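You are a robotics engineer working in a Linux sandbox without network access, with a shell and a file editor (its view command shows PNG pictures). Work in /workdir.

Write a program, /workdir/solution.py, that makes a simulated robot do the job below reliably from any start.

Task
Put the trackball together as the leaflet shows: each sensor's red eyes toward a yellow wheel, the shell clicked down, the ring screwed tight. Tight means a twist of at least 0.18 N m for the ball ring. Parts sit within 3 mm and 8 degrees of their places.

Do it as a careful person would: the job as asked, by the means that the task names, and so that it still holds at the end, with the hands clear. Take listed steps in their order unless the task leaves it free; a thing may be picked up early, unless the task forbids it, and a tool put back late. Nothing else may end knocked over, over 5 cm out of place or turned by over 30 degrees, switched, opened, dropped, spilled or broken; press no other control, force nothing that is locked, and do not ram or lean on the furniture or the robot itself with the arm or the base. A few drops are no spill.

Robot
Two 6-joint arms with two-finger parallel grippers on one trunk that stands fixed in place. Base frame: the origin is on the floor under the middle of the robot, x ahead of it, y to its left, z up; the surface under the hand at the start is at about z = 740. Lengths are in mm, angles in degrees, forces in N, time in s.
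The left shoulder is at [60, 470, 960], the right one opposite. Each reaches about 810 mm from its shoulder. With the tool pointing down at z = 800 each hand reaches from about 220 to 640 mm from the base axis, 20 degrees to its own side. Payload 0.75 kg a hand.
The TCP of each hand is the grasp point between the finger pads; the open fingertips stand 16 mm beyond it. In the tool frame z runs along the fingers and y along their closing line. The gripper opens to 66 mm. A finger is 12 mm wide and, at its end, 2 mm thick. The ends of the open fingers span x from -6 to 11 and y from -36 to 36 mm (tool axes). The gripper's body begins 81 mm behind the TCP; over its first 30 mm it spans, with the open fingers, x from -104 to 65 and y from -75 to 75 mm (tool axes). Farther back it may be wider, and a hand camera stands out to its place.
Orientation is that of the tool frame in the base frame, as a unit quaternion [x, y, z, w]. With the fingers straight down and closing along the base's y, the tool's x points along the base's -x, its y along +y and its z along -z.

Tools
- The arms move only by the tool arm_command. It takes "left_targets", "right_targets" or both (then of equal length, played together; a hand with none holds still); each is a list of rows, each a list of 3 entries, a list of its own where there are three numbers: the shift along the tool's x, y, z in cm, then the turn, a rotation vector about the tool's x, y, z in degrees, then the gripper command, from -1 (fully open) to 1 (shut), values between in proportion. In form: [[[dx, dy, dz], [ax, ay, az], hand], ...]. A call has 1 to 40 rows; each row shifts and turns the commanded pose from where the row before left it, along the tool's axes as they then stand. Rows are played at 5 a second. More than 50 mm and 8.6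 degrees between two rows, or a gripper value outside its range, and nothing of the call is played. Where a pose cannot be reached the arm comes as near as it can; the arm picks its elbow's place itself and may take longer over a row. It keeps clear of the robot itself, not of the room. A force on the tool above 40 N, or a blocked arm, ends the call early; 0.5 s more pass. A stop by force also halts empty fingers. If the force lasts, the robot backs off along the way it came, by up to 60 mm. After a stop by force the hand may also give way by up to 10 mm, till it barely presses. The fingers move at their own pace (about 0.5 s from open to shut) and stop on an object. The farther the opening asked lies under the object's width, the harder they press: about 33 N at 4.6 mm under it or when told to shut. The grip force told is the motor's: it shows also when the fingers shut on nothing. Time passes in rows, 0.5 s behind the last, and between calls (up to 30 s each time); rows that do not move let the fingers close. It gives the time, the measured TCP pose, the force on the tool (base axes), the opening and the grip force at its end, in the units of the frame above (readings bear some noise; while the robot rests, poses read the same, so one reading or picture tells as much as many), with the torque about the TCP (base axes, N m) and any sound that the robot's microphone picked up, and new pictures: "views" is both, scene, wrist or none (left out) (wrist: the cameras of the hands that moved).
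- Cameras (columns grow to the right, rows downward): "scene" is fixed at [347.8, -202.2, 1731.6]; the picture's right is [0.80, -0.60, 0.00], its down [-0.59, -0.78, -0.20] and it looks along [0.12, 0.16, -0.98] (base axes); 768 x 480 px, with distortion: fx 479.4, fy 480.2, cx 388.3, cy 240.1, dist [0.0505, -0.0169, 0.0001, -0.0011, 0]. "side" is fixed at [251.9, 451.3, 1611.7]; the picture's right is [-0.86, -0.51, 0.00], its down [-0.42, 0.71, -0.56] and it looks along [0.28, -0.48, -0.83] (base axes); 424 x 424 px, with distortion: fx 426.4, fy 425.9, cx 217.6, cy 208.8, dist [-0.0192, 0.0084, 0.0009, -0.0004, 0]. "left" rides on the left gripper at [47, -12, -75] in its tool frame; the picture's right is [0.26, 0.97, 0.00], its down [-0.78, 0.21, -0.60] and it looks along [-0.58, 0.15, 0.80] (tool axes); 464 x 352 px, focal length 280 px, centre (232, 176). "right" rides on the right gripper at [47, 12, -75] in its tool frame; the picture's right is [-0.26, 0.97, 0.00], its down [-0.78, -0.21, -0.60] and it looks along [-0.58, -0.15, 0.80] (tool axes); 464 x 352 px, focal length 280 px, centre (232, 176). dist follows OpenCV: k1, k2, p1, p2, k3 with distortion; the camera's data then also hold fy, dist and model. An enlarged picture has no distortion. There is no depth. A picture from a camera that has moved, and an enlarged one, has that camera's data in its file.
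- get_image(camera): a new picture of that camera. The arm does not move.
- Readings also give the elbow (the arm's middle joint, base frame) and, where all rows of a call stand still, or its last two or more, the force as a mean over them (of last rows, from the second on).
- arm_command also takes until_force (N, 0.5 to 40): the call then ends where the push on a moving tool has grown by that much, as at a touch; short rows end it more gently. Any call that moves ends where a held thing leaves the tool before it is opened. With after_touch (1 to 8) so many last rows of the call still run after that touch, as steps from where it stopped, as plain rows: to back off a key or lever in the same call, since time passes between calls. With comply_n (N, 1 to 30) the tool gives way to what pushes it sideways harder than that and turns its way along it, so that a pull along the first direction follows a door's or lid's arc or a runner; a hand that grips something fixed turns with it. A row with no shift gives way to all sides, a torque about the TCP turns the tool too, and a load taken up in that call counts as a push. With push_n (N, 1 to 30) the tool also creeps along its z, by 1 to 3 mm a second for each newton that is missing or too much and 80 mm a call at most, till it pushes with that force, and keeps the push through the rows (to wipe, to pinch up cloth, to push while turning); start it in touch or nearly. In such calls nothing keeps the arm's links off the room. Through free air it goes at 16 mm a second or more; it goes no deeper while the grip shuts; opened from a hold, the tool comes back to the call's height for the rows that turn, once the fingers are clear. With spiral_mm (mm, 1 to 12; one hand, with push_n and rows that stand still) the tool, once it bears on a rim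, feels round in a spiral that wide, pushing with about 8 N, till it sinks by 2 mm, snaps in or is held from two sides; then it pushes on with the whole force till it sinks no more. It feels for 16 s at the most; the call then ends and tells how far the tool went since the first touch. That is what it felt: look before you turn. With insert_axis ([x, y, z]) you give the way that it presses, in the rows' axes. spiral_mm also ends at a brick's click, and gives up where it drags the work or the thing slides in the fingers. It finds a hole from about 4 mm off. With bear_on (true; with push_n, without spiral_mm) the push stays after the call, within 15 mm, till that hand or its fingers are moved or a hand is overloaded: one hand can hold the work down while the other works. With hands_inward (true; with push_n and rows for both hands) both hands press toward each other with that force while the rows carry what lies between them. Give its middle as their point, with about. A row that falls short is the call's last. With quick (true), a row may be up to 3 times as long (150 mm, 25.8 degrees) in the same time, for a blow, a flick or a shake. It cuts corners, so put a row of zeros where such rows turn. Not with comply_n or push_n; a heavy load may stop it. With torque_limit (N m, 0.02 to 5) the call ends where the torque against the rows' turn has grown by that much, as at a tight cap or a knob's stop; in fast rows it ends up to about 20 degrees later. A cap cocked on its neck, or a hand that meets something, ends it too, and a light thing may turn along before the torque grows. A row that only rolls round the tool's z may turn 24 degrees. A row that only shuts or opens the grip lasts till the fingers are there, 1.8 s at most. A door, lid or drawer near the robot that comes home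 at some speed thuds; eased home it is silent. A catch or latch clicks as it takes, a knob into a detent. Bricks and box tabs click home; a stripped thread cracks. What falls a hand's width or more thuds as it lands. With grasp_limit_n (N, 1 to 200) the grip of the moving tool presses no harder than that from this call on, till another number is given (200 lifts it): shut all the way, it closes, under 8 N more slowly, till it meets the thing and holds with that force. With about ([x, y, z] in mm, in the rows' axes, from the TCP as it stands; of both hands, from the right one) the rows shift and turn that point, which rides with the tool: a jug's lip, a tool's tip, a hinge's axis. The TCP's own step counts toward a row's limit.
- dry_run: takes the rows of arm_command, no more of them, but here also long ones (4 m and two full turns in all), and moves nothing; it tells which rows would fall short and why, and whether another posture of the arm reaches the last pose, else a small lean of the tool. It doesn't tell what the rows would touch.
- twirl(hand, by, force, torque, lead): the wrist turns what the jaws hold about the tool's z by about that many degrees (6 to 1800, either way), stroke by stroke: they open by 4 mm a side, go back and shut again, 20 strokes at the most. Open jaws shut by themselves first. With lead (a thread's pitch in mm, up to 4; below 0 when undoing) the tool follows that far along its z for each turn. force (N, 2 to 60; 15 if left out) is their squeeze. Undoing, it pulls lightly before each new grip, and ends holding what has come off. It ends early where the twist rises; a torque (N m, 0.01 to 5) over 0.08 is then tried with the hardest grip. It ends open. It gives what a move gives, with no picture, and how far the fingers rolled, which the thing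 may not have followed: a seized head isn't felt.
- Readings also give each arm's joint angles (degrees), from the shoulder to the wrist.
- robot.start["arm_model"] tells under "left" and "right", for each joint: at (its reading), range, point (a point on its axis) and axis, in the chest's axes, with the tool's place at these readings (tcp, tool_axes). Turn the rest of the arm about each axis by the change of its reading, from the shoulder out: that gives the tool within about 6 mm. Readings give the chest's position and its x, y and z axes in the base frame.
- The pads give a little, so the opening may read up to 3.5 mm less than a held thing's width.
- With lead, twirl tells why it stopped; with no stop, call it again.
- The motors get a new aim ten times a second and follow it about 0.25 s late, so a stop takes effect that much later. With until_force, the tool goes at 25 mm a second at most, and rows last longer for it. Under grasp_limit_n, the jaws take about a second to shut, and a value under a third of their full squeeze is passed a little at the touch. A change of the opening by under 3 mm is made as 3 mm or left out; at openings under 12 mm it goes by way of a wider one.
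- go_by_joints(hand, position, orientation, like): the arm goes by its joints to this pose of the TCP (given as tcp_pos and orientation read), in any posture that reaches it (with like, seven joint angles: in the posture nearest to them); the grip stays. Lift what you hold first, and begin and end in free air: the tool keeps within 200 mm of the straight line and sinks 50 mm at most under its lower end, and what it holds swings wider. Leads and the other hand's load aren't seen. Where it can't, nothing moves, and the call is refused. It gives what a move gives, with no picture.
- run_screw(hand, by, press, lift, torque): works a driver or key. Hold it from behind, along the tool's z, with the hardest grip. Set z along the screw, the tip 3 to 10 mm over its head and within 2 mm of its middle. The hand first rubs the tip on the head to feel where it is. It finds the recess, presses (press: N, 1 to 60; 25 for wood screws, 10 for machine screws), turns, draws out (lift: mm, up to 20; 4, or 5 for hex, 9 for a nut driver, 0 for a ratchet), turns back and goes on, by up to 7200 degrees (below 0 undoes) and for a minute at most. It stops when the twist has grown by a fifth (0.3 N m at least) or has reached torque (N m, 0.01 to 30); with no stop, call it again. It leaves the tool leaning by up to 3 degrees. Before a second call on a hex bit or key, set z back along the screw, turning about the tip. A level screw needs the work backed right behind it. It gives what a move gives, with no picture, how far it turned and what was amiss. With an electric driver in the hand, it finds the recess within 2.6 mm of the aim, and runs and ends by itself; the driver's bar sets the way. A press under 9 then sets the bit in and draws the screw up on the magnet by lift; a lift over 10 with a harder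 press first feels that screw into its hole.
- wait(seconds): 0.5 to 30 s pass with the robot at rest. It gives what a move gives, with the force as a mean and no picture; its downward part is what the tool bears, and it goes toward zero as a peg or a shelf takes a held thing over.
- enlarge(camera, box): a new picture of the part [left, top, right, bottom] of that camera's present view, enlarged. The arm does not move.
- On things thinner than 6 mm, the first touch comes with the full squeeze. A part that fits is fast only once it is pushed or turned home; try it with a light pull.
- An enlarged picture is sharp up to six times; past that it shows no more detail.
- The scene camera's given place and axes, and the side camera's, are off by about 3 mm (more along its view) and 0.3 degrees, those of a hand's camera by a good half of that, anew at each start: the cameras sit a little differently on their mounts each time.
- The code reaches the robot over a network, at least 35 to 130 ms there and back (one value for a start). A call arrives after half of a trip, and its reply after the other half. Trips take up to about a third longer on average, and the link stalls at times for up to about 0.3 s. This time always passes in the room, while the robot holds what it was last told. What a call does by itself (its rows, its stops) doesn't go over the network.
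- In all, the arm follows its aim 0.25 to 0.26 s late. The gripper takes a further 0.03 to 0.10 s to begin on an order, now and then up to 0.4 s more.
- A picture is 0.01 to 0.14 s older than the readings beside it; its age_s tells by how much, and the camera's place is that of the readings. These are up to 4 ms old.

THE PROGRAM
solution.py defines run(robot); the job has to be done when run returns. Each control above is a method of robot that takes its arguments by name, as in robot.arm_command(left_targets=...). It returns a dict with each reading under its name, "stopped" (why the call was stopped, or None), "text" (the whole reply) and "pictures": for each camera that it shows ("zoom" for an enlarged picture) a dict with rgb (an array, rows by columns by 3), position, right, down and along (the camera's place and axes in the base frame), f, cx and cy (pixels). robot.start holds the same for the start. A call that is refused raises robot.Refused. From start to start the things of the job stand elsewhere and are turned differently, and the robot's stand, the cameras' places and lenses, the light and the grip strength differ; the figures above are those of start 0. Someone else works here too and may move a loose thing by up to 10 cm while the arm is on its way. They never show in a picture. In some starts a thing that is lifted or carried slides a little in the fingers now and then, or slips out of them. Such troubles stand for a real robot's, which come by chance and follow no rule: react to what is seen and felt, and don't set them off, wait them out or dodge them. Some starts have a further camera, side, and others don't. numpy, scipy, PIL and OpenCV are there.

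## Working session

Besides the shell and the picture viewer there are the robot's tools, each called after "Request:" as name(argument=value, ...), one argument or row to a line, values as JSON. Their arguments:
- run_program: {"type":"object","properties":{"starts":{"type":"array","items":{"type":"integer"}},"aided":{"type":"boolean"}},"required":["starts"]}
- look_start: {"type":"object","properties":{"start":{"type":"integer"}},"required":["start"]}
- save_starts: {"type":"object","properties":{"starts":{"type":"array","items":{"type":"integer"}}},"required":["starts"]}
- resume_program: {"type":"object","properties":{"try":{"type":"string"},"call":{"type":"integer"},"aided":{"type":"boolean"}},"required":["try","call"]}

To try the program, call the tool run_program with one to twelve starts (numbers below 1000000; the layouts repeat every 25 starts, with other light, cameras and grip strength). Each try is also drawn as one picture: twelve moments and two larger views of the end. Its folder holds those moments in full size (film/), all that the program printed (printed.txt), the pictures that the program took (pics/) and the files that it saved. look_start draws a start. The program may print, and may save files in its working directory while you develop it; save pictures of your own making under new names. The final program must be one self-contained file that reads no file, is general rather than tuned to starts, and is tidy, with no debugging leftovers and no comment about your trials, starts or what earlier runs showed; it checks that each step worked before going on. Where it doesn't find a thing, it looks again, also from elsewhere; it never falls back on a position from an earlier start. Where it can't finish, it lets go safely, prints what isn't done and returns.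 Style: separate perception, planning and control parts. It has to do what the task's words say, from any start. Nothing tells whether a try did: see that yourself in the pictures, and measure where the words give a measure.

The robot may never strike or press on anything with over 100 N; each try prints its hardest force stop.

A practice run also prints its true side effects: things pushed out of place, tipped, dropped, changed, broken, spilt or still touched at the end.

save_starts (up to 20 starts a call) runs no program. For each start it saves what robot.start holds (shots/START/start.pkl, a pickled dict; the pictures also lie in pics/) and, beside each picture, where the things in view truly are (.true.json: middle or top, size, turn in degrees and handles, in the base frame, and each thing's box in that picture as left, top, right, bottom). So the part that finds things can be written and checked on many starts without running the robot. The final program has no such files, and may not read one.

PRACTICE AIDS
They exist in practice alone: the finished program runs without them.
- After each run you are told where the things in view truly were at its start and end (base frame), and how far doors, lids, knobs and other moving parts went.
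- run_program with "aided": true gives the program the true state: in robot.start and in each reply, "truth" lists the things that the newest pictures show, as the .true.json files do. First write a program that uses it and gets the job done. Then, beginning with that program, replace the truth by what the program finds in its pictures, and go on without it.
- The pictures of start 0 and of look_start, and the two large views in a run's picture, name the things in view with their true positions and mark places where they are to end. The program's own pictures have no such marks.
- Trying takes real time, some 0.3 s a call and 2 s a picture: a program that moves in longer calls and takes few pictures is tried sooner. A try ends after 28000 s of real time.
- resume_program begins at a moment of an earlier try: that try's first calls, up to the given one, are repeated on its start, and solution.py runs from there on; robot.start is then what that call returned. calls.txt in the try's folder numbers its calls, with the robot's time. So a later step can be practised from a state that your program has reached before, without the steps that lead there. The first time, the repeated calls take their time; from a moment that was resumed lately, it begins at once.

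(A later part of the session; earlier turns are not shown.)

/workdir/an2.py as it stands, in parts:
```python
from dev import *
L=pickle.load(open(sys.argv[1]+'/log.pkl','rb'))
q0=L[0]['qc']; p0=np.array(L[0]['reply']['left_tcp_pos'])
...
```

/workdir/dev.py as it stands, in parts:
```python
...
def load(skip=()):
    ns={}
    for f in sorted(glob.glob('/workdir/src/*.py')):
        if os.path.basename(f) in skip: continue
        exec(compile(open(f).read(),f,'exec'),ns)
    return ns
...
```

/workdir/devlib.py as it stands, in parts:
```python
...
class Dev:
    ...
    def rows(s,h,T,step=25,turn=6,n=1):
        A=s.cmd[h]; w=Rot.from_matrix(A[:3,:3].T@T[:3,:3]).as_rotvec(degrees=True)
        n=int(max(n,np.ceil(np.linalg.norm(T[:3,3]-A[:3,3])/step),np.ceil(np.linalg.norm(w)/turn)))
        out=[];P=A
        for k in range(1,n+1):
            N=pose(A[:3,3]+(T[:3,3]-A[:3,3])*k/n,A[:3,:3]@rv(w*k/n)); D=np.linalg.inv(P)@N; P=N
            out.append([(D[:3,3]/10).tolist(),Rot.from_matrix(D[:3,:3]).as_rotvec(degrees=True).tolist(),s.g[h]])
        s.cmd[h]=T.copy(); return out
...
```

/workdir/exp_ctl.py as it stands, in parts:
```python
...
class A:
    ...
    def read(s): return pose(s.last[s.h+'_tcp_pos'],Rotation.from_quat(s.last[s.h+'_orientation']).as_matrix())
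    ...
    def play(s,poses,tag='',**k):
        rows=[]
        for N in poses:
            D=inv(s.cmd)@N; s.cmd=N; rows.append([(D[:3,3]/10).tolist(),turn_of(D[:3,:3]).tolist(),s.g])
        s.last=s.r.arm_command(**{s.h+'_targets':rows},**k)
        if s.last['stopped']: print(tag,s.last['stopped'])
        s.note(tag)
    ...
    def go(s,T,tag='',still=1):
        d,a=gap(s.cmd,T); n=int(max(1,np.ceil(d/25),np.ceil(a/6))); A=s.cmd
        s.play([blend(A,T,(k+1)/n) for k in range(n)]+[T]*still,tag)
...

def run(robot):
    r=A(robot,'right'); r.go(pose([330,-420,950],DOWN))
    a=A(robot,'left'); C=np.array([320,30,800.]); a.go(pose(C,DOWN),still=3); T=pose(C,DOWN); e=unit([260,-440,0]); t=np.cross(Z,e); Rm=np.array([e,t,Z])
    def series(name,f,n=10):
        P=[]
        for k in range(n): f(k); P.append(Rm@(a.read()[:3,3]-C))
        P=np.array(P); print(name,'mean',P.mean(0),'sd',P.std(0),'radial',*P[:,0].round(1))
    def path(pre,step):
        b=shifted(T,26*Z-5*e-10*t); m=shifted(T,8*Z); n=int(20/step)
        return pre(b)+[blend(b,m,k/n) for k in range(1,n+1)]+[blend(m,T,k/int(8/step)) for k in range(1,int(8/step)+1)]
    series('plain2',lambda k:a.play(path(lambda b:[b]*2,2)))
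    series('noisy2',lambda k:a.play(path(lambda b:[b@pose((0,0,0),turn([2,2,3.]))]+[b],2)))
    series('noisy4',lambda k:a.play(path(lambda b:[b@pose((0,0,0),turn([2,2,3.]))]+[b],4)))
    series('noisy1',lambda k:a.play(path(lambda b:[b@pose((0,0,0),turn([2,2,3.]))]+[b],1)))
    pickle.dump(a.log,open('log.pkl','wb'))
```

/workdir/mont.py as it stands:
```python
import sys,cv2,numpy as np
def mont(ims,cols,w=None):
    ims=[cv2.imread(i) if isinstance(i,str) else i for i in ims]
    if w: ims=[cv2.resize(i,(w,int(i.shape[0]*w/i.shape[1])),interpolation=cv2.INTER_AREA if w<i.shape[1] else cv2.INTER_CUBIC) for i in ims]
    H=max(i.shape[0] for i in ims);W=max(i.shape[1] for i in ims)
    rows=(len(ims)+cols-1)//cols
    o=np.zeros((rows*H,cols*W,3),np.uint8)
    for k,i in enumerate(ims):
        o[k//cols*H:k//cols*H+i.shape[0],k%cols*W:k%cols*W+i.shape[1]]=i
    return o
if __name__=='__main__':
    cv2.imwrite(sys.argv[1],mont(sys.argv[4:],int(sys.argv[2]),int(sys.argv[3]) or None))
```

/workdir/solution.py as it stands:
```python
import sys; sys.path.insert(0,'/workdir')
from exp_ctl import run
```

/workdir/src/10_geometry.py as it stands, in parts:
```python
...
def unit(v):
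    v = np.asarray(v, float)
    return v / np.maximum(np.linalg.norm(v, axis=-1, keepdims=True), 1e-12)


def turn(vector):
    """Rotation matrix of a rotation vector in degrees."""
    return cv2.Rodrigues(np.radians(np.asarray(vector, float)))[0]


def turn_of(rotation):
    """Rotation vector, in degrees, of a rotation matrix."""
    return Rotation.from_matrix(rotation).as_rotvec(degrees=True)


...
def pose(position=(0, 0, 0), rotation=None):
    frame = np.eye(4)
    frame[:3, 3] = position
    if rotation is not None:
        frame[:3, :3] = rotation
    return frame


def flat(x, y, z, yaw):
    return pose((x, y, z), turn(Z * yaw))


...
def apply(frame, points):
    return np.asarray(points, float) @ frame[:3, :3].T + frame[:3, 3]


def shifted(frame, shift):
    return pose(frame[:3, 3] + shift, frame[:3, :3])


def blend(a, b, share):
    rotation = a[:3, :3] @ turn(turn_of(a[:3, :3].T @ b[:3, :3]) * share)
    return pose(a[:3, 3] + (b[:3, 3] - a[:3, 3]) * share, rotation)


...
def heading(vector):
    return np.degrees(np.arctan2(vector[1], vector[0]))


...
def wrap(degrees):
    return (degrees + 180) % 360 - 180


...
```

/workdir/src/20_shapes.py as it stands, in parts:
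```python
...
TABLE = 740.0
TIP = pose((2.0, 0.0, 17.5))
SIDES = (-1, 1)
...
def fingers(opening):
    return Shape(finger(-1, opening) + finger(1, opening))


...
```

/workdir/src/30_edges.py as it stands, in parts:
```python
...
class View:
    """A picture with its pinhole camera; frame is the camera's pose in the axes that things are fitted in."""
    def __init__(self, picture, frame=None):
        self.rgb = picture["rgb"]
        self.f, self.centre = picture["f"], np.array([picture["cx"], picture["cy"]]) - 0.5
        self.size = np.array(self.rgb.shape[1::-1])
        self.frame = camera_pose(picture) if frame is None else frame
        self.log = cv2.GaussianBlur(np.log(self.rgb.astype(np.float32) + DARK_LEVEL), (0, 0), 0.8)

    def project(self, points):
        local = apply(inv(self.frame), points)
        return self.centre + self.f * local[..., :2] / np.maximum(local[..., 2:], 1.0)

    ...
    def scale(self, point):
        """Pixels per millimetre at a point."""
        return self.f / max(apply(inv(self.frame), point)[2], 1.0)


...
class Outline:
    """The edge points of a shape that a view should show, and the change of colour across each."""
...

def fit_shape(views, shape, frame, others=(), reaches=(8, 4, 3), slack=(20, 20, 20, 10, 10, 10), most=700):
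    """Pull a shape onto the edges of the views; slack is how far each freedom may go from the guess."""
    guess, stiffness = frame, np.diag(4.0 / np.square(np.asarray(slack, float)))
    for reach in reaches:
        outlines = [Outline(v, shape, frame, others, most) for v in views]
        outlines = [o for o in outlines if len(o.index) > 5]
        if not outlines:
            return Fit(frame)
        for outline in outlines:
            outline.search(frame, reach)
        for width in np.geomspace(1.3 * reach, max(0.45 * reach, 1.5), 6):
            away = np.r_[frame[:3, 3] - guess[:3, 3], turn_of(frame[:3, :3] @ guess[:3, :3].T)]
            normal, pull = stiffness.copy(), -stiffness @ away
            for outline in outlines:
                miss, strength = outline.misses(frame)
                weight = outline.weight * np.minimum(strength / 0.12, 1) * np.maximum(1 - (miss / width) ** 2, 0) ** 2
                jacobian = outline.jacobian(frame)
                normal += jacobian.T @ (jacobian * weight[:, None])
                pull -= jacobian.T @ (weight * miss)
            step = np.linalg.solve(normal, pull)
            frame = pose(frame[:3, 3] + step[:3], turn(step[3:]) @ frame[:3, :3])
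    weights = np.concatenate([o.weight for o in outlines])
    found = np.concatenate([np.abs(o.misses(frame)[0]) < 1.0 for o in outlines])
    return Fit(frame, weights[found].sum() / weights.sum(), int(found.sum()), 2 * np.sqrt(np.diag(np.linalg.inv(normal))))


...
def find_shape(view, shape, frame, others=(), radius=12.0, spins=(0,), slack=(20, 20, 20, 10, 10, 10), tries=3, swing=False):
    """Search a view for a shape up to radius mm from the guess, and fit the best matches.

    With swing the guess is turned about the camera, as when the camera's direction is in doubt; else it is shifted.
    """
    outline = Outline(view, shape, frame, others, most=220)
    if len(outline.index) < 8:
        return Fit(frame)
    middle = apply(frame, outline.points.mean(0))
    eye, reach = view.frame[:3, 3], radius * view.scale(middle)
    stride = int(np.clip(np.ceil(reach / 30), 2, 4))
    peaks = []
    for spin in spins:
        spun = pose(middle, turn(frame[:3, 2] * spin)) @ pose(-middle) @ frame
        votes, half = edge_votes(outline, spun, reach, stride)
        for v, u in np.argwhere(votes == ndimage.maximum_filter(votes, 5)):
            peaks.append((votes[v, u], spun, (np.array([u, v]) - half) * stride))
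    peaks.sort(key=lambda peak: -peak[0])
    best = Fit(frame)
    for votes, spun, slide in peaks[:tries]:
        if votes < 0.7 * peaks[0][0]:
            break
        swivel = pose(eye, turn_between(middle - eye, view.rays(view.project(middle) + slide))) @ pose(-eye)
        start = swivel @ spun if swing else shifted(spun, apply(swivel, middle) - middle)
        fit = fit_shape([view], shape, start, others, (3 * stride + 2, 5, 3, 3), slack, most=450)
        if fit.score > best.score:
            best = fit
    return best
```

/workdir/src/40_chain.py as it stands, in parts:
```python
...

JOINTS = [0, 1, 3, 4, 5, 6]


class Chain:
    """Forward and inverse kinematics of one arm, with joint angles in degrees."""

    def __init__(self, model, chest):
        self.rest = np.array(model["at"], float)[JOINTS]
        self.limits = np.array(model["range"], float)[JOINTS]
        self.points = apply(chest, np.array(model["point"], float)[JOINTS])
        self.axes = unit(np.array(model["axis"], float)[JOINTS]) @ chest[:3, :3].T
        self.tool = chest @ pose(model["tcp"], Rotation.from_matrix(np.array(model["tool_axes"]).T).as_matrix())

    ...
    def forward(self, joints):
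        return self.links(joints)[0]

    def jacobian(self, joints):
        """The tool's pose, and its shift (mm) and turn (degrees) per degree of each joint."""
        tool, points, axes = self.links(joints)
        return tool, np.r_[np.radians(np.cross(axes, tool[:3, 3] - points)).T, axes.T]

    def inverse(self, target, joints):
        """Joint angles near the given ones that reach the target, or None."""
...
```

```bash
cd /workdir && python3 - <<'E'
s=open('exp_ctl.py').read()
s=s.replace("D=inv(s.cmd)@N; s.cmd=N; rows.append([(D[:3,3]/10).tolist(),turn_of(D[:3,:3]).tolist(),s.g])",
"D=inv(s.cmd)@N; d=D[:3,3].round(1); w=turn_of(D[:3,:3]).round(1); s.cmd=s.cmd@pose(d,turn(w)); rows.append([(d/10).round(2).tolist(),w.tolist(),s.g])")
s=s[:s.index('def run(robot)')]+'''
def fine(a,T,relax=True,gain=.25,tag='fine',step=2.):
    q=a.q(); qt=a.ch.inverse(T,q); dq=qt-q
    s=np.clip(dq/.1,-1,1); lead=a.sag+s*a.D
    n=int(np.clip(np.ceil(gap(a.read(),T)[0]/step),1,20))
    P=[a.ch.forward(q+lead+dq*k/n) for k in range(0 if n>1 else 1,n+1)]
    P+=[P[-1]]*2
    if relax: P+=[a.ch.forward(qt+a.sag)]
    a.play(P,tag); q1=a.q(); a.log[-1].update(qt=qt,q0=q,lead=lead,T=T)
    moved=(np.abs(s)>.9)
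    a.sag=a.sag+gain*moved*(qt-q1)
    return a.read()[:3,3]-T[:3,3]
def run(robot):
    r=A(robot,'right'); r.go(pose([330,-420,950],DOWN))
    a=A(robot,'left'); a.D=np.array([.33,.75,.35,.12,.18,.25]); a.sag=np.array([0,-.6,.5,0,-.3,-.1]); C=np.array([320,30,800.]); a.go(pose(C,DOWN),still=3)
    rng=np.random.default_rng(0); e=unit([260,-440,0]); Rm=np.array([e,np.cross(Z,e),Z]); E=[]
    for k in range(30):
        T=pose(C+rng.uniform(-6,6,3),DOWN@turn(rng.uniform(-1,1,3))); 
        E.append([Rm@fine(a,T,relax=False) for i in range(4)]+[Rm@fine(a,shifted(T,-4*Z),relax=False,tag='down')])
    print(a.sag); E=np.array(E)[3:]; print(np.sqrt((E**2).mean(0)))
    pickle.dump(a.log,open('log.pkl','wb'))
'''
open('exp_ctl.py','w').write(s)
E
cat > an3.py <<'E'
from dev import *
L=[l for l in pickle.load(open(sys.argv[1]+'/log.pkl','rb')) if 'qt' in l]
dq=np.array([l['qt']-l['q0'] for l in L]); mv=np.array([l['q']-l['q0'] for l in L]); lead=np.array([l['qc']-l['q'] for l in L]); l0=np.array([l['qc']-l['q0'] for l in L])
for j in range(6):
    up=mv[:,j]>.2; dn=mv[:,j]<-.2
    print(j,'up %d %.2f sd %.2f'%(up.sum(),lead[up,j].mean(),lead[up,j].std()),'down %d %.2f sd %.2f'%(dn.sum(),lead[dn,j].mean(),lead[dn,j].std()))
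import matplotlib; matplotlib.use('Agg'); import matplotlib.pyplot as P
f,A=P.subplots(2,3,figsize=(12,6))
for j,a in enumerate(A.flat): a.plot(l0[:,j],mv[:,j],'.'); a.grid(); a.set_xlim(-2.5,2.5); a.set_ylim(-1.5,1.5)
P.tight_layout(); P.savefig('v/a.png',dpi=90)
E
```

```text
(no output)
```

Request:
run_program(
  starts=[20],
)

```text
start 20: the program ran to its end; ended at 233 s after 152 calls; force stops 0; side effects: none; picture: runs/017_start20/film.png
truly, at the start (base frame, mm): trackball base middle [439.0, 23.0, 752.0], turned -171.0 degrees; encoder roller middle [469.0, 116.0, 748.0], turned -2.0 degrees; sensor board middle [577.0, 166.0, 762.0], turned -93.0 degrees; encoder roller middle [552.0, 396.0, 748.0], turned -52.0 degrees; sensor board middle [503.0, 170.0, 762.0], turned -93.0 degrees; idler roller middle [520.0, 234.0, 756.0], turned -75.0 degrees; tracker ball middle [544.0, -283.0, 773.0], turned -102.0 degrees; trackball shell middle [497.0, -147.0, 766.0], turned -15.0 degrees; ball ring middle [454.0, -308.0, 753.0], turned 167.0 degrees; shell holder middle [524.0, -205.0, 754.0], turned -102.0 degrees; roller holder middle [548.0, 220.0, 754.0], turned -93.0 degrees
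truly, at the end (base frame, mm): trackball base middle [439.0, 23.0, 752.0], turned -171.0 degrees; encoder roller middle [469.0, 116.0, 748.0], turned -2.0 degrees; sensor board middle [577.0, 166.0, 762.0], turned -93.0 degrees; encoder roller middle [552.0, 396.0, 748.0], turned -52.0 degrees; sensor board middle [503.0, 170.0, 762.0], turned -93.0 degrees; idler roller middle [520.0, 234.0, 756.0], turned -75.0 degrees; tracker ball middle [544.0, -283.0, 773.0], turned -102.0 degrees; trackball shell middle [497.0, -147.0, 766.0], turned -15.0 degrees; ball ring middle [454.0, -308.0, 753.0], turned 167.0 degrees; roller holder middle [548.0, 220.0, 754.0], turned -93.0 degrees; shell holder middle [524.0, -205.0, 754.0], turned -102.0 degrees
[-0.02 -0.49  0.37  0.27 -0.16 -0.33]
[[1.1  0.66 0.87]
 [0.79 0.55 0.72]
 [1.02 0.45 0.7 ]
 [0.58 0.46 0.67]
 [0.83 0.39 1.12]]
```

```bash
cd /workdir && python3 an3.py runs/017_start20
```

```text
0 up 10 0.36 sd 0.07 down 14 -0.35 sd 0.11
1 up 42 0.33 sd 0.13 down 17 -1.21 sd 0.11
2 up 43 0.54 sd 0.23 down 40 0.04 sd 0.23
3 up 29 0.21 sd 0.14 down 32 0.14 sd 0.14
4 up 43 -0.18 sd 0.19 down 70 -0.26 sd 0.21
5 up 27 0.05 sd 0.19 down 29 -0.37 sd 0.23Traceback (most recent call last):
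  File "/workdir/an3.py", line 7, in <module>
    import matplotlib; matplotlib.use('Agg'); import matplotlib.pyplot as P
    ^^^^^^^^^^^^^^^^^
ModuleNotFoundError: No module named 'matplotlib'
```

```bash
cd /workdir && cat > an3.py <<'E'
from dev import *
s=pickle.load(open('shots/20/start.pkl','rb')); ch=Chain(s['arm_model']['left'],pose(s['chest position'],np.array(s['chest axes']).T))
L=[l for l in pickle.load(open('runs/017_start20/log.pkl','rb')) if 'qt' in l]
lead=np.array([l['qc']-l['q'] for l in L]); F=np.array([l['reply']['left_mean force'] for l in L]); M=np.array([l['reply']['left_wrist_torque'] for l in L])
Jv=np.array([ch.jacobian(l['q'])[1][:3]*180/np.pi/1000 for l in L]); Jw=np.array([ch.jacobian(l['q'])[1][3:] for l in L])
tau=-np.einsum('nij,ni->nj',Jv,F); tm=-np.einsum('nij,ni->nj',Jw,M)
A=np.c_[np.radians(lead),np.ones(len(L))]
print('levers',Jv[0])
for name,t in(('F',tau),('M',tm)):
  for j in range(6):
    c,res,_,_=np.linalg.lstsq(A,t[:,j],rcond=None); print(name,j,c.round(1),'sd',t[:,j].std().round(2),'res',np.sqrt(res/len(L)).round(2))
# the aim's noise: lead of the wrist against commanded orientation residual
print(np.corrcoef(lead[:-1,4],lead[1:,4])[0,1])
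E
python3 an3.py
```

```text
levers [[-0.44 -0.08 -0.17 -0.15 -0.1  -0.  ]
 [-0.26  0.14  0.29 -0.09  0.17 -0.  ]
 [-0.   -0.51 -0.26 -0.    0.    0.  ]]
F 0 [46.8 -0.3 -1.6 27.6  0.2  9.4 -0.1] sd 0.23 res [0.11]
F 1 [ -1.8  57.6 150.   -1.6  95.1   0.7  -0.3] sd 0.78 res [0.32]
F 2 [ -7.6 -50.7 258.8 -20.5 221.7  -6.6  -0.7] sd 1.88 res [0.67]
F 3 [16.2 -0.1 -0.8  9.3 -0.2  3.2 -0. ] sd 0.08 res [0.04]
F 4 [ -5.2 -62.2 140.  -15.5 133.5  -5.   -0.5] sd 1.34 res [0.41]
F 5 [ 0. -0.  0.  0.  0.  0. -0.] sd 0.0 res [0.]
M 0 [ -0.7   0.5   0.3  -9.6  -0.5 -11.1   0. ] sd 0.07 res [0.04]
M 1 [ 3.1 -1.9 -7.7  2.4 -3.8 -0.4 -0. ] sd 0.09 res [0.09]
M 2 [ 3.1 -1.9 -7.7  2.4 -3.8 -0.4 -0. ] sd 0.09 res [0.09]
M 3 [-2.2 -0.3 -0.5  5.8 -0.1  5.3  0. ] sd 0.05 res [0.04]
M 4 [ 3.1 -1.9 -7.7  2.3 -3.8 -0.4 -0. ] sd 0.09 res [0.09]
M 5 [ 0.7 -0.5 -0.3  9.5  0.5 11.1 -0. ] sd 0.07 res [0.04]
0.24407725321526932
```

```bash
cd /workdir
cat > src/32_mount.py <<'E'
E
rm src/32_mount.py; cat > an4.py <<'E'
from dev import *
s=pickle.load(open('shots/20/start.pkl','rb'))
CH={h:Chain(s['arm_model'][h],pose(s['chest position'],np.array(s['chest axes']).T)) for h in('left','right')}
def tool(l,h=None): h=h or l['hand']; r=l['reply']; return pose(r[h+'_tcp_pos'],Rotation.from_quat(r[h+'_orientation']).as_matrix())
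def mount(h):
    k=1 if h=='left' else -1
    return pose((46.8,-12.3*k,-75.3),turn(Z*-15*k)@turn(Y*-36.65)@np.array([[0,-1,0],[1,0,0],[0,0,1.]]))
print(mount('left')[:3,:3].T.round(3))
L8=pickle.load(open('runs/008_start20/log.pkl','rb')); M={}
for h in('left','right'):
    for l in L8:
        if l['tag'] in('finger','fingerz') and l['hand']==h:
            w=l['reply'][h+'_gripper_width']; v=View(l['pic'],mount(h)); r=fit_shape([v],fingers(w),TIP,reaches=(20,10,5,3),slack=(3,3,3,.15,.15,.15))
            print(h,l['tag'],w,round(r.score,2),r.frame[:3,3],turn_of(r.frame[:3,:3]),r.spread[:3])
            if l['tag']=='finger' and 40<w<50: M[h]=TIP@inv(r.frame)@mount(h)
B=flat(439,23,740,-171); FG=fingers(66)
for run,tags,sh,B in(('006',('basez',),BASE,B),('007',('basez',),BASE,B),('009',('sawpic',),BASE,B),('008',('sen','idl'),ROLLER_HOLDER,flat(548,220,740,-93))):
    for l in [l for l in pickle.load(open(f'runs/{run}_start20/log.pkl','rb')) if l['tag'] in tags][:1 if run=='009' else 99]:
        h=l['hand']; T=tool(l); v=View(l['pic'],T@M[h]); r=find_shape(v,sh,B,[(FG,T@TIP)],radius=28,swing=True,spins=(-3,0,3))
        Tt=B@inv(r.frame)@T; q=CH[h].inverse(T,np.array(l['reply'][h+'_joint angles'])[JOINTS])
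        print(run,h,round(r.score,2),q.round(0),'dq',(CH[h].inverse(Tt,q)-q).round(1),'dp',(Tt-T)[:3,3].round(1))
E
python3 an4.py
```

```text
[[ 0.26  0.97  0.  ]
 [-0.78  0.21 -0.6 ]
 [-0.58  0.15  0.8 ]]
left finger 66.0 0.94 [ 1.72 -0.16 18.94] [ 0.03 -0.05 -0.05] [0.1  0.08 0.24]
left finger 45.0 0.88 [ 1.73 -0.17 18.89] [ 0.04 -0.04 -0.05] [0.13 0.08 0.33]
left finger 30.0 0.85 [ 1.59 -0.13 19.18] [ 0.03 -0.05 -0.04] [0.1  0.08 0.2 ]
left fingerz 30.0 0.84 [ 1.5  -0.1  19.59] [ 0.    0.02 -0.02] [0.12 0.06 0.32]
left finger 12.0 0.85 [ 2.51 -0.48 16.78] [-0.08 -0.05 -0.06] [0.2  0.09 0.49]
left fingerz 12.0 0.85 [ 1.24 -0.04 20.14] [-0.02 -0.04 -0.06] [0.3  0.1  0.77]
left finger 0.0 0.41 [ 1.57 -0.74 16.85] [-0.02 -0.01  0.06] [0.15 0.13 0.27]
right finger 66.0 0.69 [ 4.91  0.1  12.22] [-0.04  0.01  0.07] [0.11 0.11 0.32]
right finger 45.0 0.67 [ 4.66 -0.51 12.21] [-0.09 -0.    0.3 ] [0.13 0.1  0.36]
right finger 30.0 0.8 [ 4.41 -1.12 12.94] [-0.09  0.02  0.28] [0.18 0.11 0.48]
right fingerz 30.0 0.39 [ 4.39 -1.17 12.91] [-0.07  0.02  0.11] [0.14 0.08 0.44]
right finger 12.0 0.95 [ 2.76 -2.47 17.66] [-0.    0.02  0.03] [0.14 0.07 0.34]
right fingerz 12.0 0.97 [ 2.11 -2.7  19.48] [0.03 0.07 0.06] [0.28 0.1  0.72]
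right finger 0.0 0.58 [ 1.66 -3.15 19.01] [ 0.01 -0.02 -0.03] [0.11 0.14 0.21]
006 left 0.78 [58. 47. 54.  0. 78. 58.] dq [-0.2  0.7 -1.2 -0.4  1.9  1.7] dp [ 1.4  4.1 -1.2]
006 left 0.76 [53. 37. 75. -0. 69.  9.] dq [-0.4  0.3 -0.4 -0.2  1.5  1.5] dp [ 1.2  5.5 -0.5]
006 left 0.88 [ 46.  37.  75.   0.  69. -44.] dq [-0.4  0.7 -1.2 -0.3  2.2  1.5] dp [1.9 5.  0.1]
006 left 0.74 [ 54.  31. 101.  -6.  29.  14.] dq [-0.6  0.3 -0.4 -0.   1.8  1.3] dp [ 2.   6.4 -2.3]
006 left 0.75 [ 39.  34.  93.  23.  43. -67.] dq [-0.5  0.4 -1.1 -1.1  2.4  2.3] dp [ 1.1  4.9 -0.2]
006 left 0.76 [53. 56. 50. -0. 74. 53.] dq [-0.3  0.7 -1.3 -0.2  2.   1.6] dp [ 1.7  4.6 -0.6]
006 left 0.79 [52. 52. 61.  0. 69.  6.] dq [-0.4  0.5 -0.8 -0.2  1.8  1.6] dp [ 1.6  5.6 -0.5]
006 left 0.81 [ 48.  52.  61.   0.  69. -42.] dq [-0.5  0.8 -1.5 -0.4  2.4  1.5] dp [ 2.5  5.7 -0.1]
007 left 0.8 [58. 47. 54.  0. 78. 58.] dq [-0.2  0.8 -1.2 -0.4  2.   1.6] dp [ 1.4  4.1 -1.3]
007 left 0.88 [ 46.  38.  74.   0.  69. -45.] dq [-0.4  0.7 -1.3 -0.3  2.3  1.5] dp [1.7 5.1 0.3]
007 left 0.74 [ 39.  36.  92.  24.  43. -67.] dq [-0.5  0.5 -1.1 -1.   2.5  2.3] dp [ 1.1  5.  -0.4]
009 left 0.75 [53. 51. 58.  1. 72. 53.] dq [-0.3  0.6 -1.  -0.4  1.8  1.7] dp [ 1.5  4.5 -0.7]
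008 left 0.63 [42. 32. 81.  0. 67. 41.] dq [ 0.1  1.1 -2.3 -0.5  3.4  2.3] dp [-0.1  0.9  2.2]
008 left 0.78 [ 28.  31.  84.   1.  65. -62.] dq [-0.5  0.5 -0.9  0.   1.8  1.6] dp [0.4 4.1 0.7]
008 left 0.69 [ 17.  30.  97.  26.  51. -89.] dq [ 0.3 -0.1 -0.7 -1.7  1.3  3.3] dp [-0.7  1.   2.5]
008 left 0.77 [ 47.  56.  40.  -9.  87. 108.] dq [ 0.1  2.5 -4.1 -0.9  3.4  1.6] dp [ 1.5  1.9 -2.4]
008 left 0.85 [ 33.  19. 112.   6.  34. -16.] dq [-0.3 -0.1 -1.1 -0.8  3.5  2. ] dp [-1.7  4.8  3.3]
008 left 0.93 [34. 27. 90.  0. 62. 33.] dq [-0.3  0.2 -0.5 -0.   1.5  1.7] dp [-0.9  3.6  1. ]
008 left 0.84 [ 17.  20. 112.  17.  39. -55.] dq [-0.7  0.2 -0.7  0.1  2.1  1.4] dp [-1.5  3.9  0.8]
```

```bash
cd /workdir && python3 - <<'E'
s=open('src/40_chain.py').read()
s=s.replace('''    """Forward and inverse kinematics of one arm, with joint angles in degrees."""''','''    """Kinematics of one arm up to the point between its fingertips, with joint angles in degrees."""''')
s=s.replace('''Rotation.from_matrix(np.array(model["tool_axes"]).T).as_matrix())''','''Rotation.from_matrix(np.array(model["tool_axes"]).T).as_matrix()) @ TIP''')
s+='''
    def reach(self, target):
        """Joint angles, elbow up and well within the limits, that reach the target, or None."""
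        wrist = apply(target, apply(inv(self.tool), self.points[4])) - self.points[1]
        if np.linalg.norm(wrist) > WRIST_REACH:
            return None
        seed = np.array([-heading(wrist), 35.0, 75.0, 0.0, 60.0, 0.0])
        rest = self.forward(seed)[:3, :3].T @ target[:3, :3]
        seed[5] = np.sign(self.axes[5] @ self.tool[:3, 2]) * heading(rest[:2, 0] + [rest[1, 1], -rest[0, 1]])
        joints = self.inverse(target, seed)
        if joints is None:
            return None
        joints[5] = wrap(joints[5])
        roomy = (joints > self.limits[:, 0] + 7).all() and (joints < self.limits[:, 1] - 7).all()
        return joints if roomy and joints[4] > 12 and abs(joints[3]) < 85 else None
'''
s=s.replace("JOINTS = [0, 1, 3, 4, 5, 6]\n","JOINTS = [0, 1, 3, 4, 5, 6]\nWRIST_REACH = 578.0\n")
open('src/40_chain.py','w').write(s)
s=open('src/20_shapes.py').read().replace("TIP = pose((2.0, 0.0, 17.5))","TIP = pose((2.3, 0.0, 18.0))")
open('src/20_shapes.py','w').write(s)
E
cat > src/60_arm.py <<'E'
# ----------------------------------------------------------------------------- control: one arm

SLACK = np.array([0.35, 0.77, 0.3, 0.05, 0.08, 0.22])
STIFFNESS = np.radians([45.0, 150.0, 170.0, 10.0, 37.0, 10.0]) * 1000
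FULL_OPENING = 66.0


class Setback(Exception):
    """A step did not go as planned; the job looks again and retries."""


class Arm:
    """Moves the point between the fingertips, making up for the joints' friction, sag and zero errors."""

    def __init__(self, robot, side):
        start = robot.start
        self.robot, self.side, self.sign = robot, side, 1 if side == "left" else -1
        chest = pose(start["chest position"], Rotation.from_matrix(np.array(start["chest axes"]).T).as_matrix())
        self.chain = Chain(start["arm_model"][side], chest)
        self.zero_error = np.zeros(6)
        self.sag = np.array([0.0, -0.45, 0.3, 0.0, -0.2, 0.0])
        self.doubt = 1.0
        self.take(start)
        self.aim = self.chain.forward(self.joints)
        self.asked = FULL_OPENING
        lens = apply(inv(self.aim), start["pictures"][side]["position"])
        self.mount = pose(lens, turn(Z * -15 * self.sign) @ turn(Y * -36.65) @ turn(Z * 90))

    def take(self, reply):
        def read(name):
            return np.array(reply[f"{self.side}_{name}"], float)

        reading = pose(read("tcp_pos"), Rotation.from_quat(read("orientation")).as_matrix()) @ TIP
        rough = read("joint angles")[JOINTS]
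        exact = self.chain.inverse(reading, rough)
        self.joints = rough if exact is None else exact
        self.opening, self.force = float(read("gripper_width")), read("ft_force")
        self.reply = reply

    @property
    def hand(self):
        return self.chain.forward(self.joints + self.zero_error)

    def learn_hand(self, hand):
        """Take the hand's pose as seen against a known thing."""
        joints = self.chain.inverse(hand, self.joints + self.zero_error)
        if joints is not None:
            self.zero_error = joints - self.joints

    def rest(self, seconds=0.5):
        self.take(self.robot.wait(seconds=seconds))

    def play(self, aims, **options):
        """Send aims as rows, rounded as the robot rounds them."""
        rows, grip = [], float(np.clip(1 - 2 * self.asked / FULL_OPENING, -1, 1))
        for aim in aims:
            distance, twist = gap(self.aim @ inv(TIP), aim @ inv(TIP))
            for left in range(int(max(distance / 45, twist / 8)) + 1, 0, -1):
                change = TIP @ inv(self.aim) @ blend(self.aim, aim, 1 / left) @ inv(TIP)
                shift, spin = change[:3, 3].round(1), turn_of(change[:3, :3]).round(1)
                self.aim = self.aim @ inv(TIP) @ pose(shift, turn(spin)) @ TIP
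                rows.append([(shift / 10).round(2).tolist(), spin.tolist(), grip])
        for first in range(0, len(rows), 40):
            self.take(self.robot.arm_command(**{f"{self.side}_targets": rows[first:first + 40]}, **options))
            if self.reply["stopped"]:
                self.forget_aim()
                raise Setback(f"the {self.side} arm was stopped: {self.reply['stopped']}")

    def forget_aim(self):
        self.aim, self.doubt = self.chain.forward(self.joints + self.sag), 1.0

    def follow(self, *legs):
        """Run through legs of true joint angles, each joint leading by its slack in the way that it goes."""
        here, aims = self.joints, []
        for leg in legs:
            readings = np.array(leg) - self.zero_error
            ways = np.clip(np.diff(np.r_[[here], readings], axis=0) * len(leg) / 0.1, -1, 1)
            aims += [self.chain.forward(q + self.sag + way * SLACK) for q, way in zip([here, *readings], [ways[0], *ways])]
            self.doubt = min(1.0, self.doubt + np.abs(readings[-1] - here)[:3].max() / 25)
            here = readings[-1]
        self.play(aims + aims[-1:])
        return here - self.joints, np.abs(ways[-1]) > 0.9

    def follow_freely(self, *legs):
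        """Follow legs through free air, and learn the joints' sag from where they end."""
        short, moved = self.follow(*legs)
        self.sag += np.clip(short, -1.5, 1.5) * moved * max(self.doubt, 0.2) * 0.9
        self.doubt *= 0.4

    def line(self, start, end, step):
        """True joint angles along a straight line, easing in and out."""
        distance, twist = gap(start, end)
        count = int(max(distance / step, twist / 4)) + 1
        shares = (np.arange(count) + 1) / count
        leg = [self.joints + self.zero_error]
        for share in shares + 0.5 * np.sin(2 * np.pi * shares) / (-2 * np.pi):
            leg.append(self.chain.inverse(blend(start, end, share), leg[-1]))
            if leg[-1] is None:
                raise Setback(f"the {self.side} arm cannot reach")
        return leg[1:]

    def glide(self, target, step=6.0):
        self.follow_freely(self.line(self.hand, target, step))

    def swing(self, target):
        """Go by the joints, at a height between those of both ends."""
        start, end = self.joints + self.zero_error, self.chain.reach(target)
        if end is None:
            raise Setback(f"the {self.side} arm cannot reach")
        count = int(max(gap(self.hand, target)[0] / 18, np.abs(end - start).max() / 4)) + 2
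        shares = (np.arange(count) + 1) / count
        leg = []
        for share in shares + 0.7 * np.sin(2 * np.pi * shares) / (-2 * np.pi):
            joints = start + (end - start) * share
            hand = self.chain.forward(joints)
            hand[2, 3] = self.hand[2, 3] + (target[2, 3] - self.hand[2, 3]) * share
            level = self.chain.inverse(hand, joints)
            leg.append(joints if level is None else level)
        self.follow_freely(leg)

    def settle(self, target, within=0.5, tries=8):
        """Come down onto the target until the hand is that near to it sideways; returns whether it is."""
        for _ in range(tries):
            above = shifted(target, 2 * Z)
            if self.hand[2, 3] > above[2, 3]:
                self.follow_freely(self.line(self.hand, target, 3.0))
            else:
                self.follow_freely(self.line(self.hand, above, 3.0), self.line(above, target, 3.0))
            miss = self.hand[:3, 3] - target[:3, 3]
            if np.abs(miss[:2]).max() < within and abs(miss[2]) < within + 0.8:
                return True
        return False

    def nudge(self, shift, step=1.5):
        """Shift the aim without turning it, which the arm does most truly."""
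        count = int(np.ceil(np.linalg.norm(shift) / step))
        self.play([shifted(self.aim, shift * (k + 1) / count) for k in range(count)])

    def lean(self, hand, force, rows=4):
        """Aim so far beyond the given pose that the soft joints press with this force there."""
        joints = self.chain.inverse(hand, self.joints + self.zero_error)
        lead = self.chain.jacobian(joints)[1][:3].T @ force * np.degrees(1) / STIFFNESS
        aim = self.chain.forward(joints - self.zero_error + self.sag + lead + SLACK * np.clip(lead / 0.1, -1, 1))
        self.play([blend(self.aim, aim, min(1.0, (k + 1) / rows)) for k in range(rows + 1)])

    def grip(self, opening, **options):
        self.asked = opening
        self.play([self.aim] * 3, **options)
E
cat > src/36_handcam.py <<'E'
# ----------------------------------------------------------------------------- perception: the hand's camera

def hand_view(arm, points=None, margin=0.0):
    """A picture from the hand; with points, enlarged to hold them and a margin in mm around them."""
    frame = arm.hand @ arm.mount
    if points is None:
        return View(arm.robot.get_image(camera=arm.side)["pictures"][arm.side], frame)
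    return View(enlarged(arm.robot, arm.side, View(arm.robot.start["pictures"][arm.side], frame), points, margin), frame)


def enlarged(robot, camera, view, points, margin):
    pixels, pad = view.project(points), margin * view.scale(np.mean(points, 0))
    low, high = pixels.min(0) - pad, pixels.max(0) + pad
    half = np.clip(((high - low) / view.size).max(), 1 / 6, 1) * view.size / 2
    middle = np.clip((low + high) / 2, half, view.size - half)
    box = np.r_[middle - half, middle + half].round().astype(int).tolist()
    return robot.enlarge(camera=camera, box=box)["pictures"]["zoom"]


def own_fingers(arm):
    return [(fingers(arm.opening), arm.hand)]


def calibrate_mount(arm):
    """Find how the camera sits by the look of the fingers at two openings."""
    seen = []
    for opening in (16.0, 50.0):
        arm.grip(opening)
        seen.append((View(hand_view(arm).picture, arm.mount), fingers(arm.opening)))
    best, best_score = np.eye(4), 0.0
    for view, shape in seen:
        guess = find_shape(view, shape, np.eye(4), radius=5.0, slack=(3, 3, 3, 0.15, 0.15, 0.15)).frame
        fit = fit_shapes(seen, guess, reaches=(6, 4, 3), slack=(3, 3, 3, 0.15, 0.15, 0.15))
        if fit.score > best_score:
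            best, best_score = fit.frame, fit.score
    if best_score > 0.55:
        arm.mount = inv(best) @ arm.mount
    return best_score
E
python3 - <<'E'
s=open('/workdir/src/30_edges.py').read()
s=s.replace('''        self.rgb = picture["rgb"]''','''        self.picture, self.rgb = picture, picture["rgb"]''')
s=s.replace('''def fit_shape(views, shape, frame, others=(), reaches=(8, 4, 3), slack=(20, 20, 20, 10, 10, 10), most=700):
    """Pull a shape onto the edges of the views; slack is how far each freedom may go from the guess."""
    guess, stiffness = frame, np.diag(4.0 / np.square(np.asarray(slack, float)))
    for reach in reaches:
        outlines = [Outline(v, shape, frame, others, most) for v in views]''','''def fit_shape(views, shape, frame, others=(), **options):
    return fit_shapes([(view, shape) for view in views], frame, others, **options)


def fit_shapes(seen, frame, others=(), reaches=(8, 4, 3), slack=(20, 20, 20, 10, 10, 10), most=700, prior=None):
    """Pull shapes onto the edges of their views; slack is how far each freedom may go from the prior."""
    guess, stiffness = frame if prior is None else prior, np.diag(4.0 / np.square(np.asarray(slack, float)))
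    for reach in reaches:
        outlines = [Outline(view, shape, frame, others, most) for view, shape in seen]''')
s=s.replace("fit = fit_shape([view], shape, start, others, (3 * stride + 2, 5, 3, 3), slack, most=450)","fit = fit_shape([view], shape, start, others, reaches=(3 * stride + 2, 5, 3, 3), slack=slack, most=450)")
open('/workdir/src/30_edges.py','w').write(s)
E
cat > exp2.py <<'E'
from dev import *
def run(robot):
    L=Arm(robot,'left'); R=Arm(robot,'right')
    R.swing(pose([330,-420,950],DOWN)); L.swing(pose([330,420,950],DOWN))
    for a in(L,R):
        m=a.mount; print(calibrate_mount(a),(a.mount-m)[:3,3],turn_of(a.mount[:3,:3]@m[:3,:3].T))
    C=np.array([310,30,772.]); L.swing(pose(C+60*Z,DOWN)); L.glide(pose(C+10*Z,DOWN))
    rng=np.random.default_rng(0); e=unit([250,-440,0]); Rm=np.array([e,np.cross(Z,e),Z]); E=[]
    for k in range(16):
        T=pose(C+rng.uniform(-3,3,3),DOWN@turn(rng.uniform(-1,1,3))); t=L.reply['time_s']
        ok=L.settle(T); r=[Rm@(L.hand-T)[:3,3]]; t=L.reply['time_s']-t
        for i in range(3): L.nudge(-2*Z,2); r.append(Rm@(L.hand-T)[:3,3])
        print(ok,round(t),*np.round(r,1)); L.glide(pose(C+6*Z,DOWN))
    print(L.sag)
E
sed -i 's/exp_ctl/exp2/' solution.py
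```

```text
(no output)
```

Request:
run_program(
  starts=[20],
)

```text
start 20: the program ran to its end; ended at 203 s after 149 calls; force stops 0; side effects: none; picture: runs/018_start20/film.png
truly, at the start (base frame, mm): trackball base middle [439.0, 23.0, 752.0], turned -171.0 degrees; encoder roller middle [469.0, 116.0, 748.0], turned -2.0 degrees; sensor board middle [577.0, 166.0, 762.0], turned -93.0 degrees; encoder roller middle [552.0, 396.0, 748.0], turned -52.0 degrees; sensor board middle [503.0, 170.0, 762.0], turned -93.0 degrees; idler roller middle [520.0, 234.0, 756.0], turned -75.0 degrees; tracker ball middle [544.0, -283.0, 773.0], turned -102.0 degrees; trackball shell middle [497.0, -147.0, 766.0], turned -15.0 degrees; ball ring middle [454.0, -308.0, 753.0], turned 167.0 degrees; shell holder middle [524.0, -205.0, 754.0], turned -102.0 degrees; roller holder middle [548.0, 220.0, 754.0], turned -93.0 degrees
truly, at the end (base frame, mm): trackball base middle [439.0, 23.0, 752.0], turned -171.0 degrees; encoder roller middle [469.0, 116.0, 748.0], turned -2.0 degrees; sensor board middle [577.0, 166.0, 762.0], turned -93.0 degrees; encoder roller middle [552.0, 396.0, 748.0], turned -52.0 degrees; sensor board middle [503.0, 170.0, 762.0], turned -93.0 degrees; idler roller middle [520.0, 234.0, 756.0], turned -75.0 degrees; tracker ball middle [544.0, -283.0, 773.0], turned -102.0 degrees; trackball shell middle [497.0, -147.0, 766.0], turned -15.0 degrees; ball ring middle [454.0, -308.0, 753.0], turned 167.0 degrees; roller holder middle [548.0, 220.0, 754.0], turned -93.0 degrees; shell holder middle [524.0, -205.0, 754.0], turned -102.0 degrees
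0.8575624082232012 [0.79 0.71 0.01] [-0.04  0.08  0.09]
0.8618662747979426 [-0.04  2.52 -1.22] [-0.07  0.   -0.15]
True 7 [ 0.3 -0.1 -0.8] [-0.4 -0.2 -3.4] [-0.4 -0.3 -5. ] [-0.3 -0.4 -6.7]
False 13 [-1.6  0.8 -1.3] [-1.8  1.  -3. ] [-1.8  1.  -5.2] [-1.8  0.7 -7.2]
True 5 [-0.1  0.1 -0.5] [ 0.5  0.1 -1.1] [ 0.5  0.  -2.9] [ 1.2  0.  -4.9]
False 13 [-0.5  0.5 -0.8] [-0.8  0.5 -1.4] [-1.5  0.3 -4.7] [-0.6  0.3 -5.4]
True 6 [-0.6 -0.2 -0.7] [-1.2 -0.2 -2.3] [-0.8 -0.4 -3.3] [-1.6 -0.4 -6.9]
True 5 [-0.2  0.1  0.7] [-0.3 -0.2 -1.3] [-0.2 -0.1 -3.9] [ 0.  -0.2 -5.1]
True 5 [0.1 0.1 0.5] [ 0.  -0.1 -0.7] [-0.7  0.1 -3.5] [ 0.5 -0.1 -4.7]
True 5 [-0.3  0.4 -0.1] [ 0.2  0.4 -1.7] [ 0.4  0.5 -3.3] [-0.   0.2 -5.5]
True 1 [ 0.4 -0.1 -0.4] [-0.2 -0.2 -1. ] [-0.7 -0.3 -4.2] [ 0.1 -0.1 -4.9]
False 14 [-1.3  0.2 -1.2] [-0.8  0.2 -1.4] [-0.7  0.1 -3.5] [-0.4  0.2 -5.4]
True 2 [-0.5 -0.2 -0.6] [ 0.3 -0.4 -1.1] [ 0.6 -0.6 -2.6] [ 1.4 -1.  -4.1]
True 3 [-0.6 -0.1 -0.7] [ 0.2  0.3 -0.9] [ 0.9 -0.2 -1.8] [ 0.3 -0.1 -4. ]
False 13 [ 1.2 -1.1 -0.7] [ 1.2 -1.4 -1.5] [ 1.3 -1.3 -3. ] [ 1.2 -1.2 -4.5]
False 13 [-0.8  0.4 -0.8] [-0.3  0.1 -1.4] [-0.8  0.4 -3. ] [-1.5  0.1 -6.2]
True 1 [0.6 0.1 0.5] [ 0.8 -0.1  0. ] [1.5 0.3 0.2] [ 1.7  0.  -0.9]
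False 13 [-2.8  0.2 -1.7] [-3.4  0.3 -3.4] [-3.   0.2 -5.8] [-2.   0.2 -6.2]
[ 0.02 -0.45  0.38  0.13 -0.21 -0.05]
```

```bash
cd /workdir && cat > exp2.py <<'E'
from dev import *
def run(robot):
    L=Arm(robot,'left'); R=Arm(robot,'right')
    R.swing(pose([330,-420,950],DOWN))
    for C,Rot in((np.array([310,30,830.]),DOWN),(np.array([566,470,830.]),DOWN),(np.array([310,30,830.]),turn(Z*-60)@DOWN)):
      L.swing(pose(C+60*Z,Rot))
      for step,still in((2,0),(2,5),(.6,0),(4,0)):
        L.glide(pose(C+10*Z,Rot)); L.glide(pose(C,Rot)); L.nudge(-4*Z); Q=[];P=[]
        for i in range(12):
            L.play([shifted(L.aim,-step*Z)]*(1+still)); Q.append(L.joints-L.chain.inverse(L.aim,L.joints)); P.append(L.hand[:3,3])
        Q=np.array(Q); P=np.array(P); e=unit(C[:2]-[60,470]); print(C[:2],step,still,'sd',Q.std(0),'radial sd %.2f'%(P[:,:2]@e).std(),'w',*(Q[:,4]-Q[:,4].mean()).round(1))
E
```

```text
(no output)
```

Request:
run_program(
  starts=[20],
)

```text
start 20: the program ran to its end; ended at 226 s after 184 calls; force stops 0; side effects: none; picture: runs/019_start20/film.png
truly, at the start (base frame, mm): trackball base middle [439.0, 23.0, 752.0], turned -171.0 degrees; encoder roller middle [469.0, 116.0, 748.0], turned -2.0 degrees; sensor board middle [577.0, 166.0, 762.0], turned -93.0 degrees; encoder roller middle [552.0, 396.0, 748.0], turned -52.0 degrees; sensor board middle [503.0, 170.0, 762.0], turned -93.0 degrees; idler roller middle [520.0, 234.0, 756.0], turned -75.0 degrees; tracker ball middle [544.0, -283.0, 773.0], turned -102.0 degrees; trackball shell middle [497.0, -147.0, 766.0], turned -15.0 degrees; ball ring middle [454.0, -308.0, 753.0], turned 167.0 degrees; shell holder middle [524.0, -205.0, 754.0], turned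 -102.0 degrees; roller holder middle [548.0, 220.0, 754.0], turned -93.0 degrees
truly, at the end (base frame, mm): trackball base middle [439.0, 23.0, 752.0], turned -171.0 degrees; encoder roller middle [469.0, 116.0, 748.0], turned -2.0 degrees; sensor board middle [577.0, 166.0, 762.0], turned -93.0 degrees; encoder roller middle [552.0, 396.0, 748.0], turned -52.0 degrees; sensor board middle [503.0, 170.0, 762.0], turned -93.0 degrees; idler roller middle [520.0, 234.0, 756.0], turned -75.0 degrees; tracker ball middle [544.0, -283.0, 773.0], turned -102.0 degrees; trackball shell middle [497.0, -147.0, 766.0], turned -15.0 degrees; ball ring middle [454.0, -308.0, 753.0], turned 167.0 degrees; roller holder middle [548.0, 220.0, 754.0], turned -93.0 degrees; shell holder middle [524.0, -205.0, 754.0], turned -102.0 degrees
[310.  30.] 2 0 sd [0.02 0.05 0.11 0.03 0.1  0.03] radial sd 0.51 w -0.1 -0.0 0.0 -0.2 0.0 0.0 -0.0 -0.1 -0.0 0.1 0.1 0.1
[310.  30.] 2 5 sd [0.01 0.1  0.1  0.03 0.07 0.02] radial sd 0.36 w -0.1 -0.0 0.1 0.0 -0.1 0.1 -0.1 -0.1 0.1 0.0 0.1 -0.0
[310.  30.] 0.6 0 sd [0.03 0.06 0.1  0.02 0.11 0.03] radial sd 0.34 w -0.2 -0.1 0.1 -0.2 -0.0 0.1 -0.1 0.2 0.1 0.1 -0.0 0.0
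[310.  30.] 4 0 sd [0.02 0.08 0.13 0.04 0.1  0.03] radial sd 0.31 w -0.1 -0.1 0.0 0.0 -0.1 0.1 0.2 -0.0 -0.1 -0.0 0.0 0.0
[566. 470.] 2 0 sd [0.02 0.1  0.13 0.01 0.16 0.04] radial sd 0.34 w 0.1 0.1 0.0 0.1 -0.1 0.0 0.2 0.3 -0.0 -0.2 -0.1 -0.3
[566. 470.] 2 5 sd [0.02 0.07 0.09 0.01 0.08 0.03] radial sd 0.31 w 0.1 -0.1 -0.0 0.0 -0.0 0.1 0.1 0.1 -0.1 -0.1 -0.1 0.1
[566. 470.] 0.6 0 sd [0.02 0.05 0.06 0.05 0.07 0.06] radial sd 0.10 w -0.0 -0.0 0.1 0.0 0.0 -0.0 0.0 0.1 -0.1 -0.1 0.0 0.1
[566. 470.] 4 0 sd [0.03 0.08 0.15 0.04 0.1  0.03] radial sd 0.45 w -0.0 -0.2 -0.0 0.1 -0.0 0.0 0.1 -0.1 0.1 -0.0 0.1 -0.1
[310.  30.] 2 0 sd [0.02 0.07 0.08 0.06 0.09 0.05] radial sd 0.36 w 0.2 -0.1 -0.0 -0.1 0.0 0.2 -0.1 -0.1 -0.1 0.1 -0.0 0.0
[310.  30.] 2 5 sd [0.05 0.06 0.15 0.04 0.12 0.03] radial sd 0.76 w 0.0 0.1 -0.3 -0.1 0.0 0.1 0.0 0.0 -0.0 0.0 0.2 -0.1
[310.  30.] 0.6 0 sd [0.04 0.07 0.1  0.05 0.07 0.06] radial sd 0.22 w -0.0 0.1 0.1 0.1 0.0 0.0 -0.1 -0.0 -0.1 -0.1 0.0 -0.1
[310.  30.] 4 0 sd [0.05 0.09 0.14 0.05 0.11 0.07] radial sd 0.52 w -0.1 0.1 0.2 -0.1 -0.0 -0.1 -0.0 -0.1 -0.0 -0.1 -0.1 0.2
```

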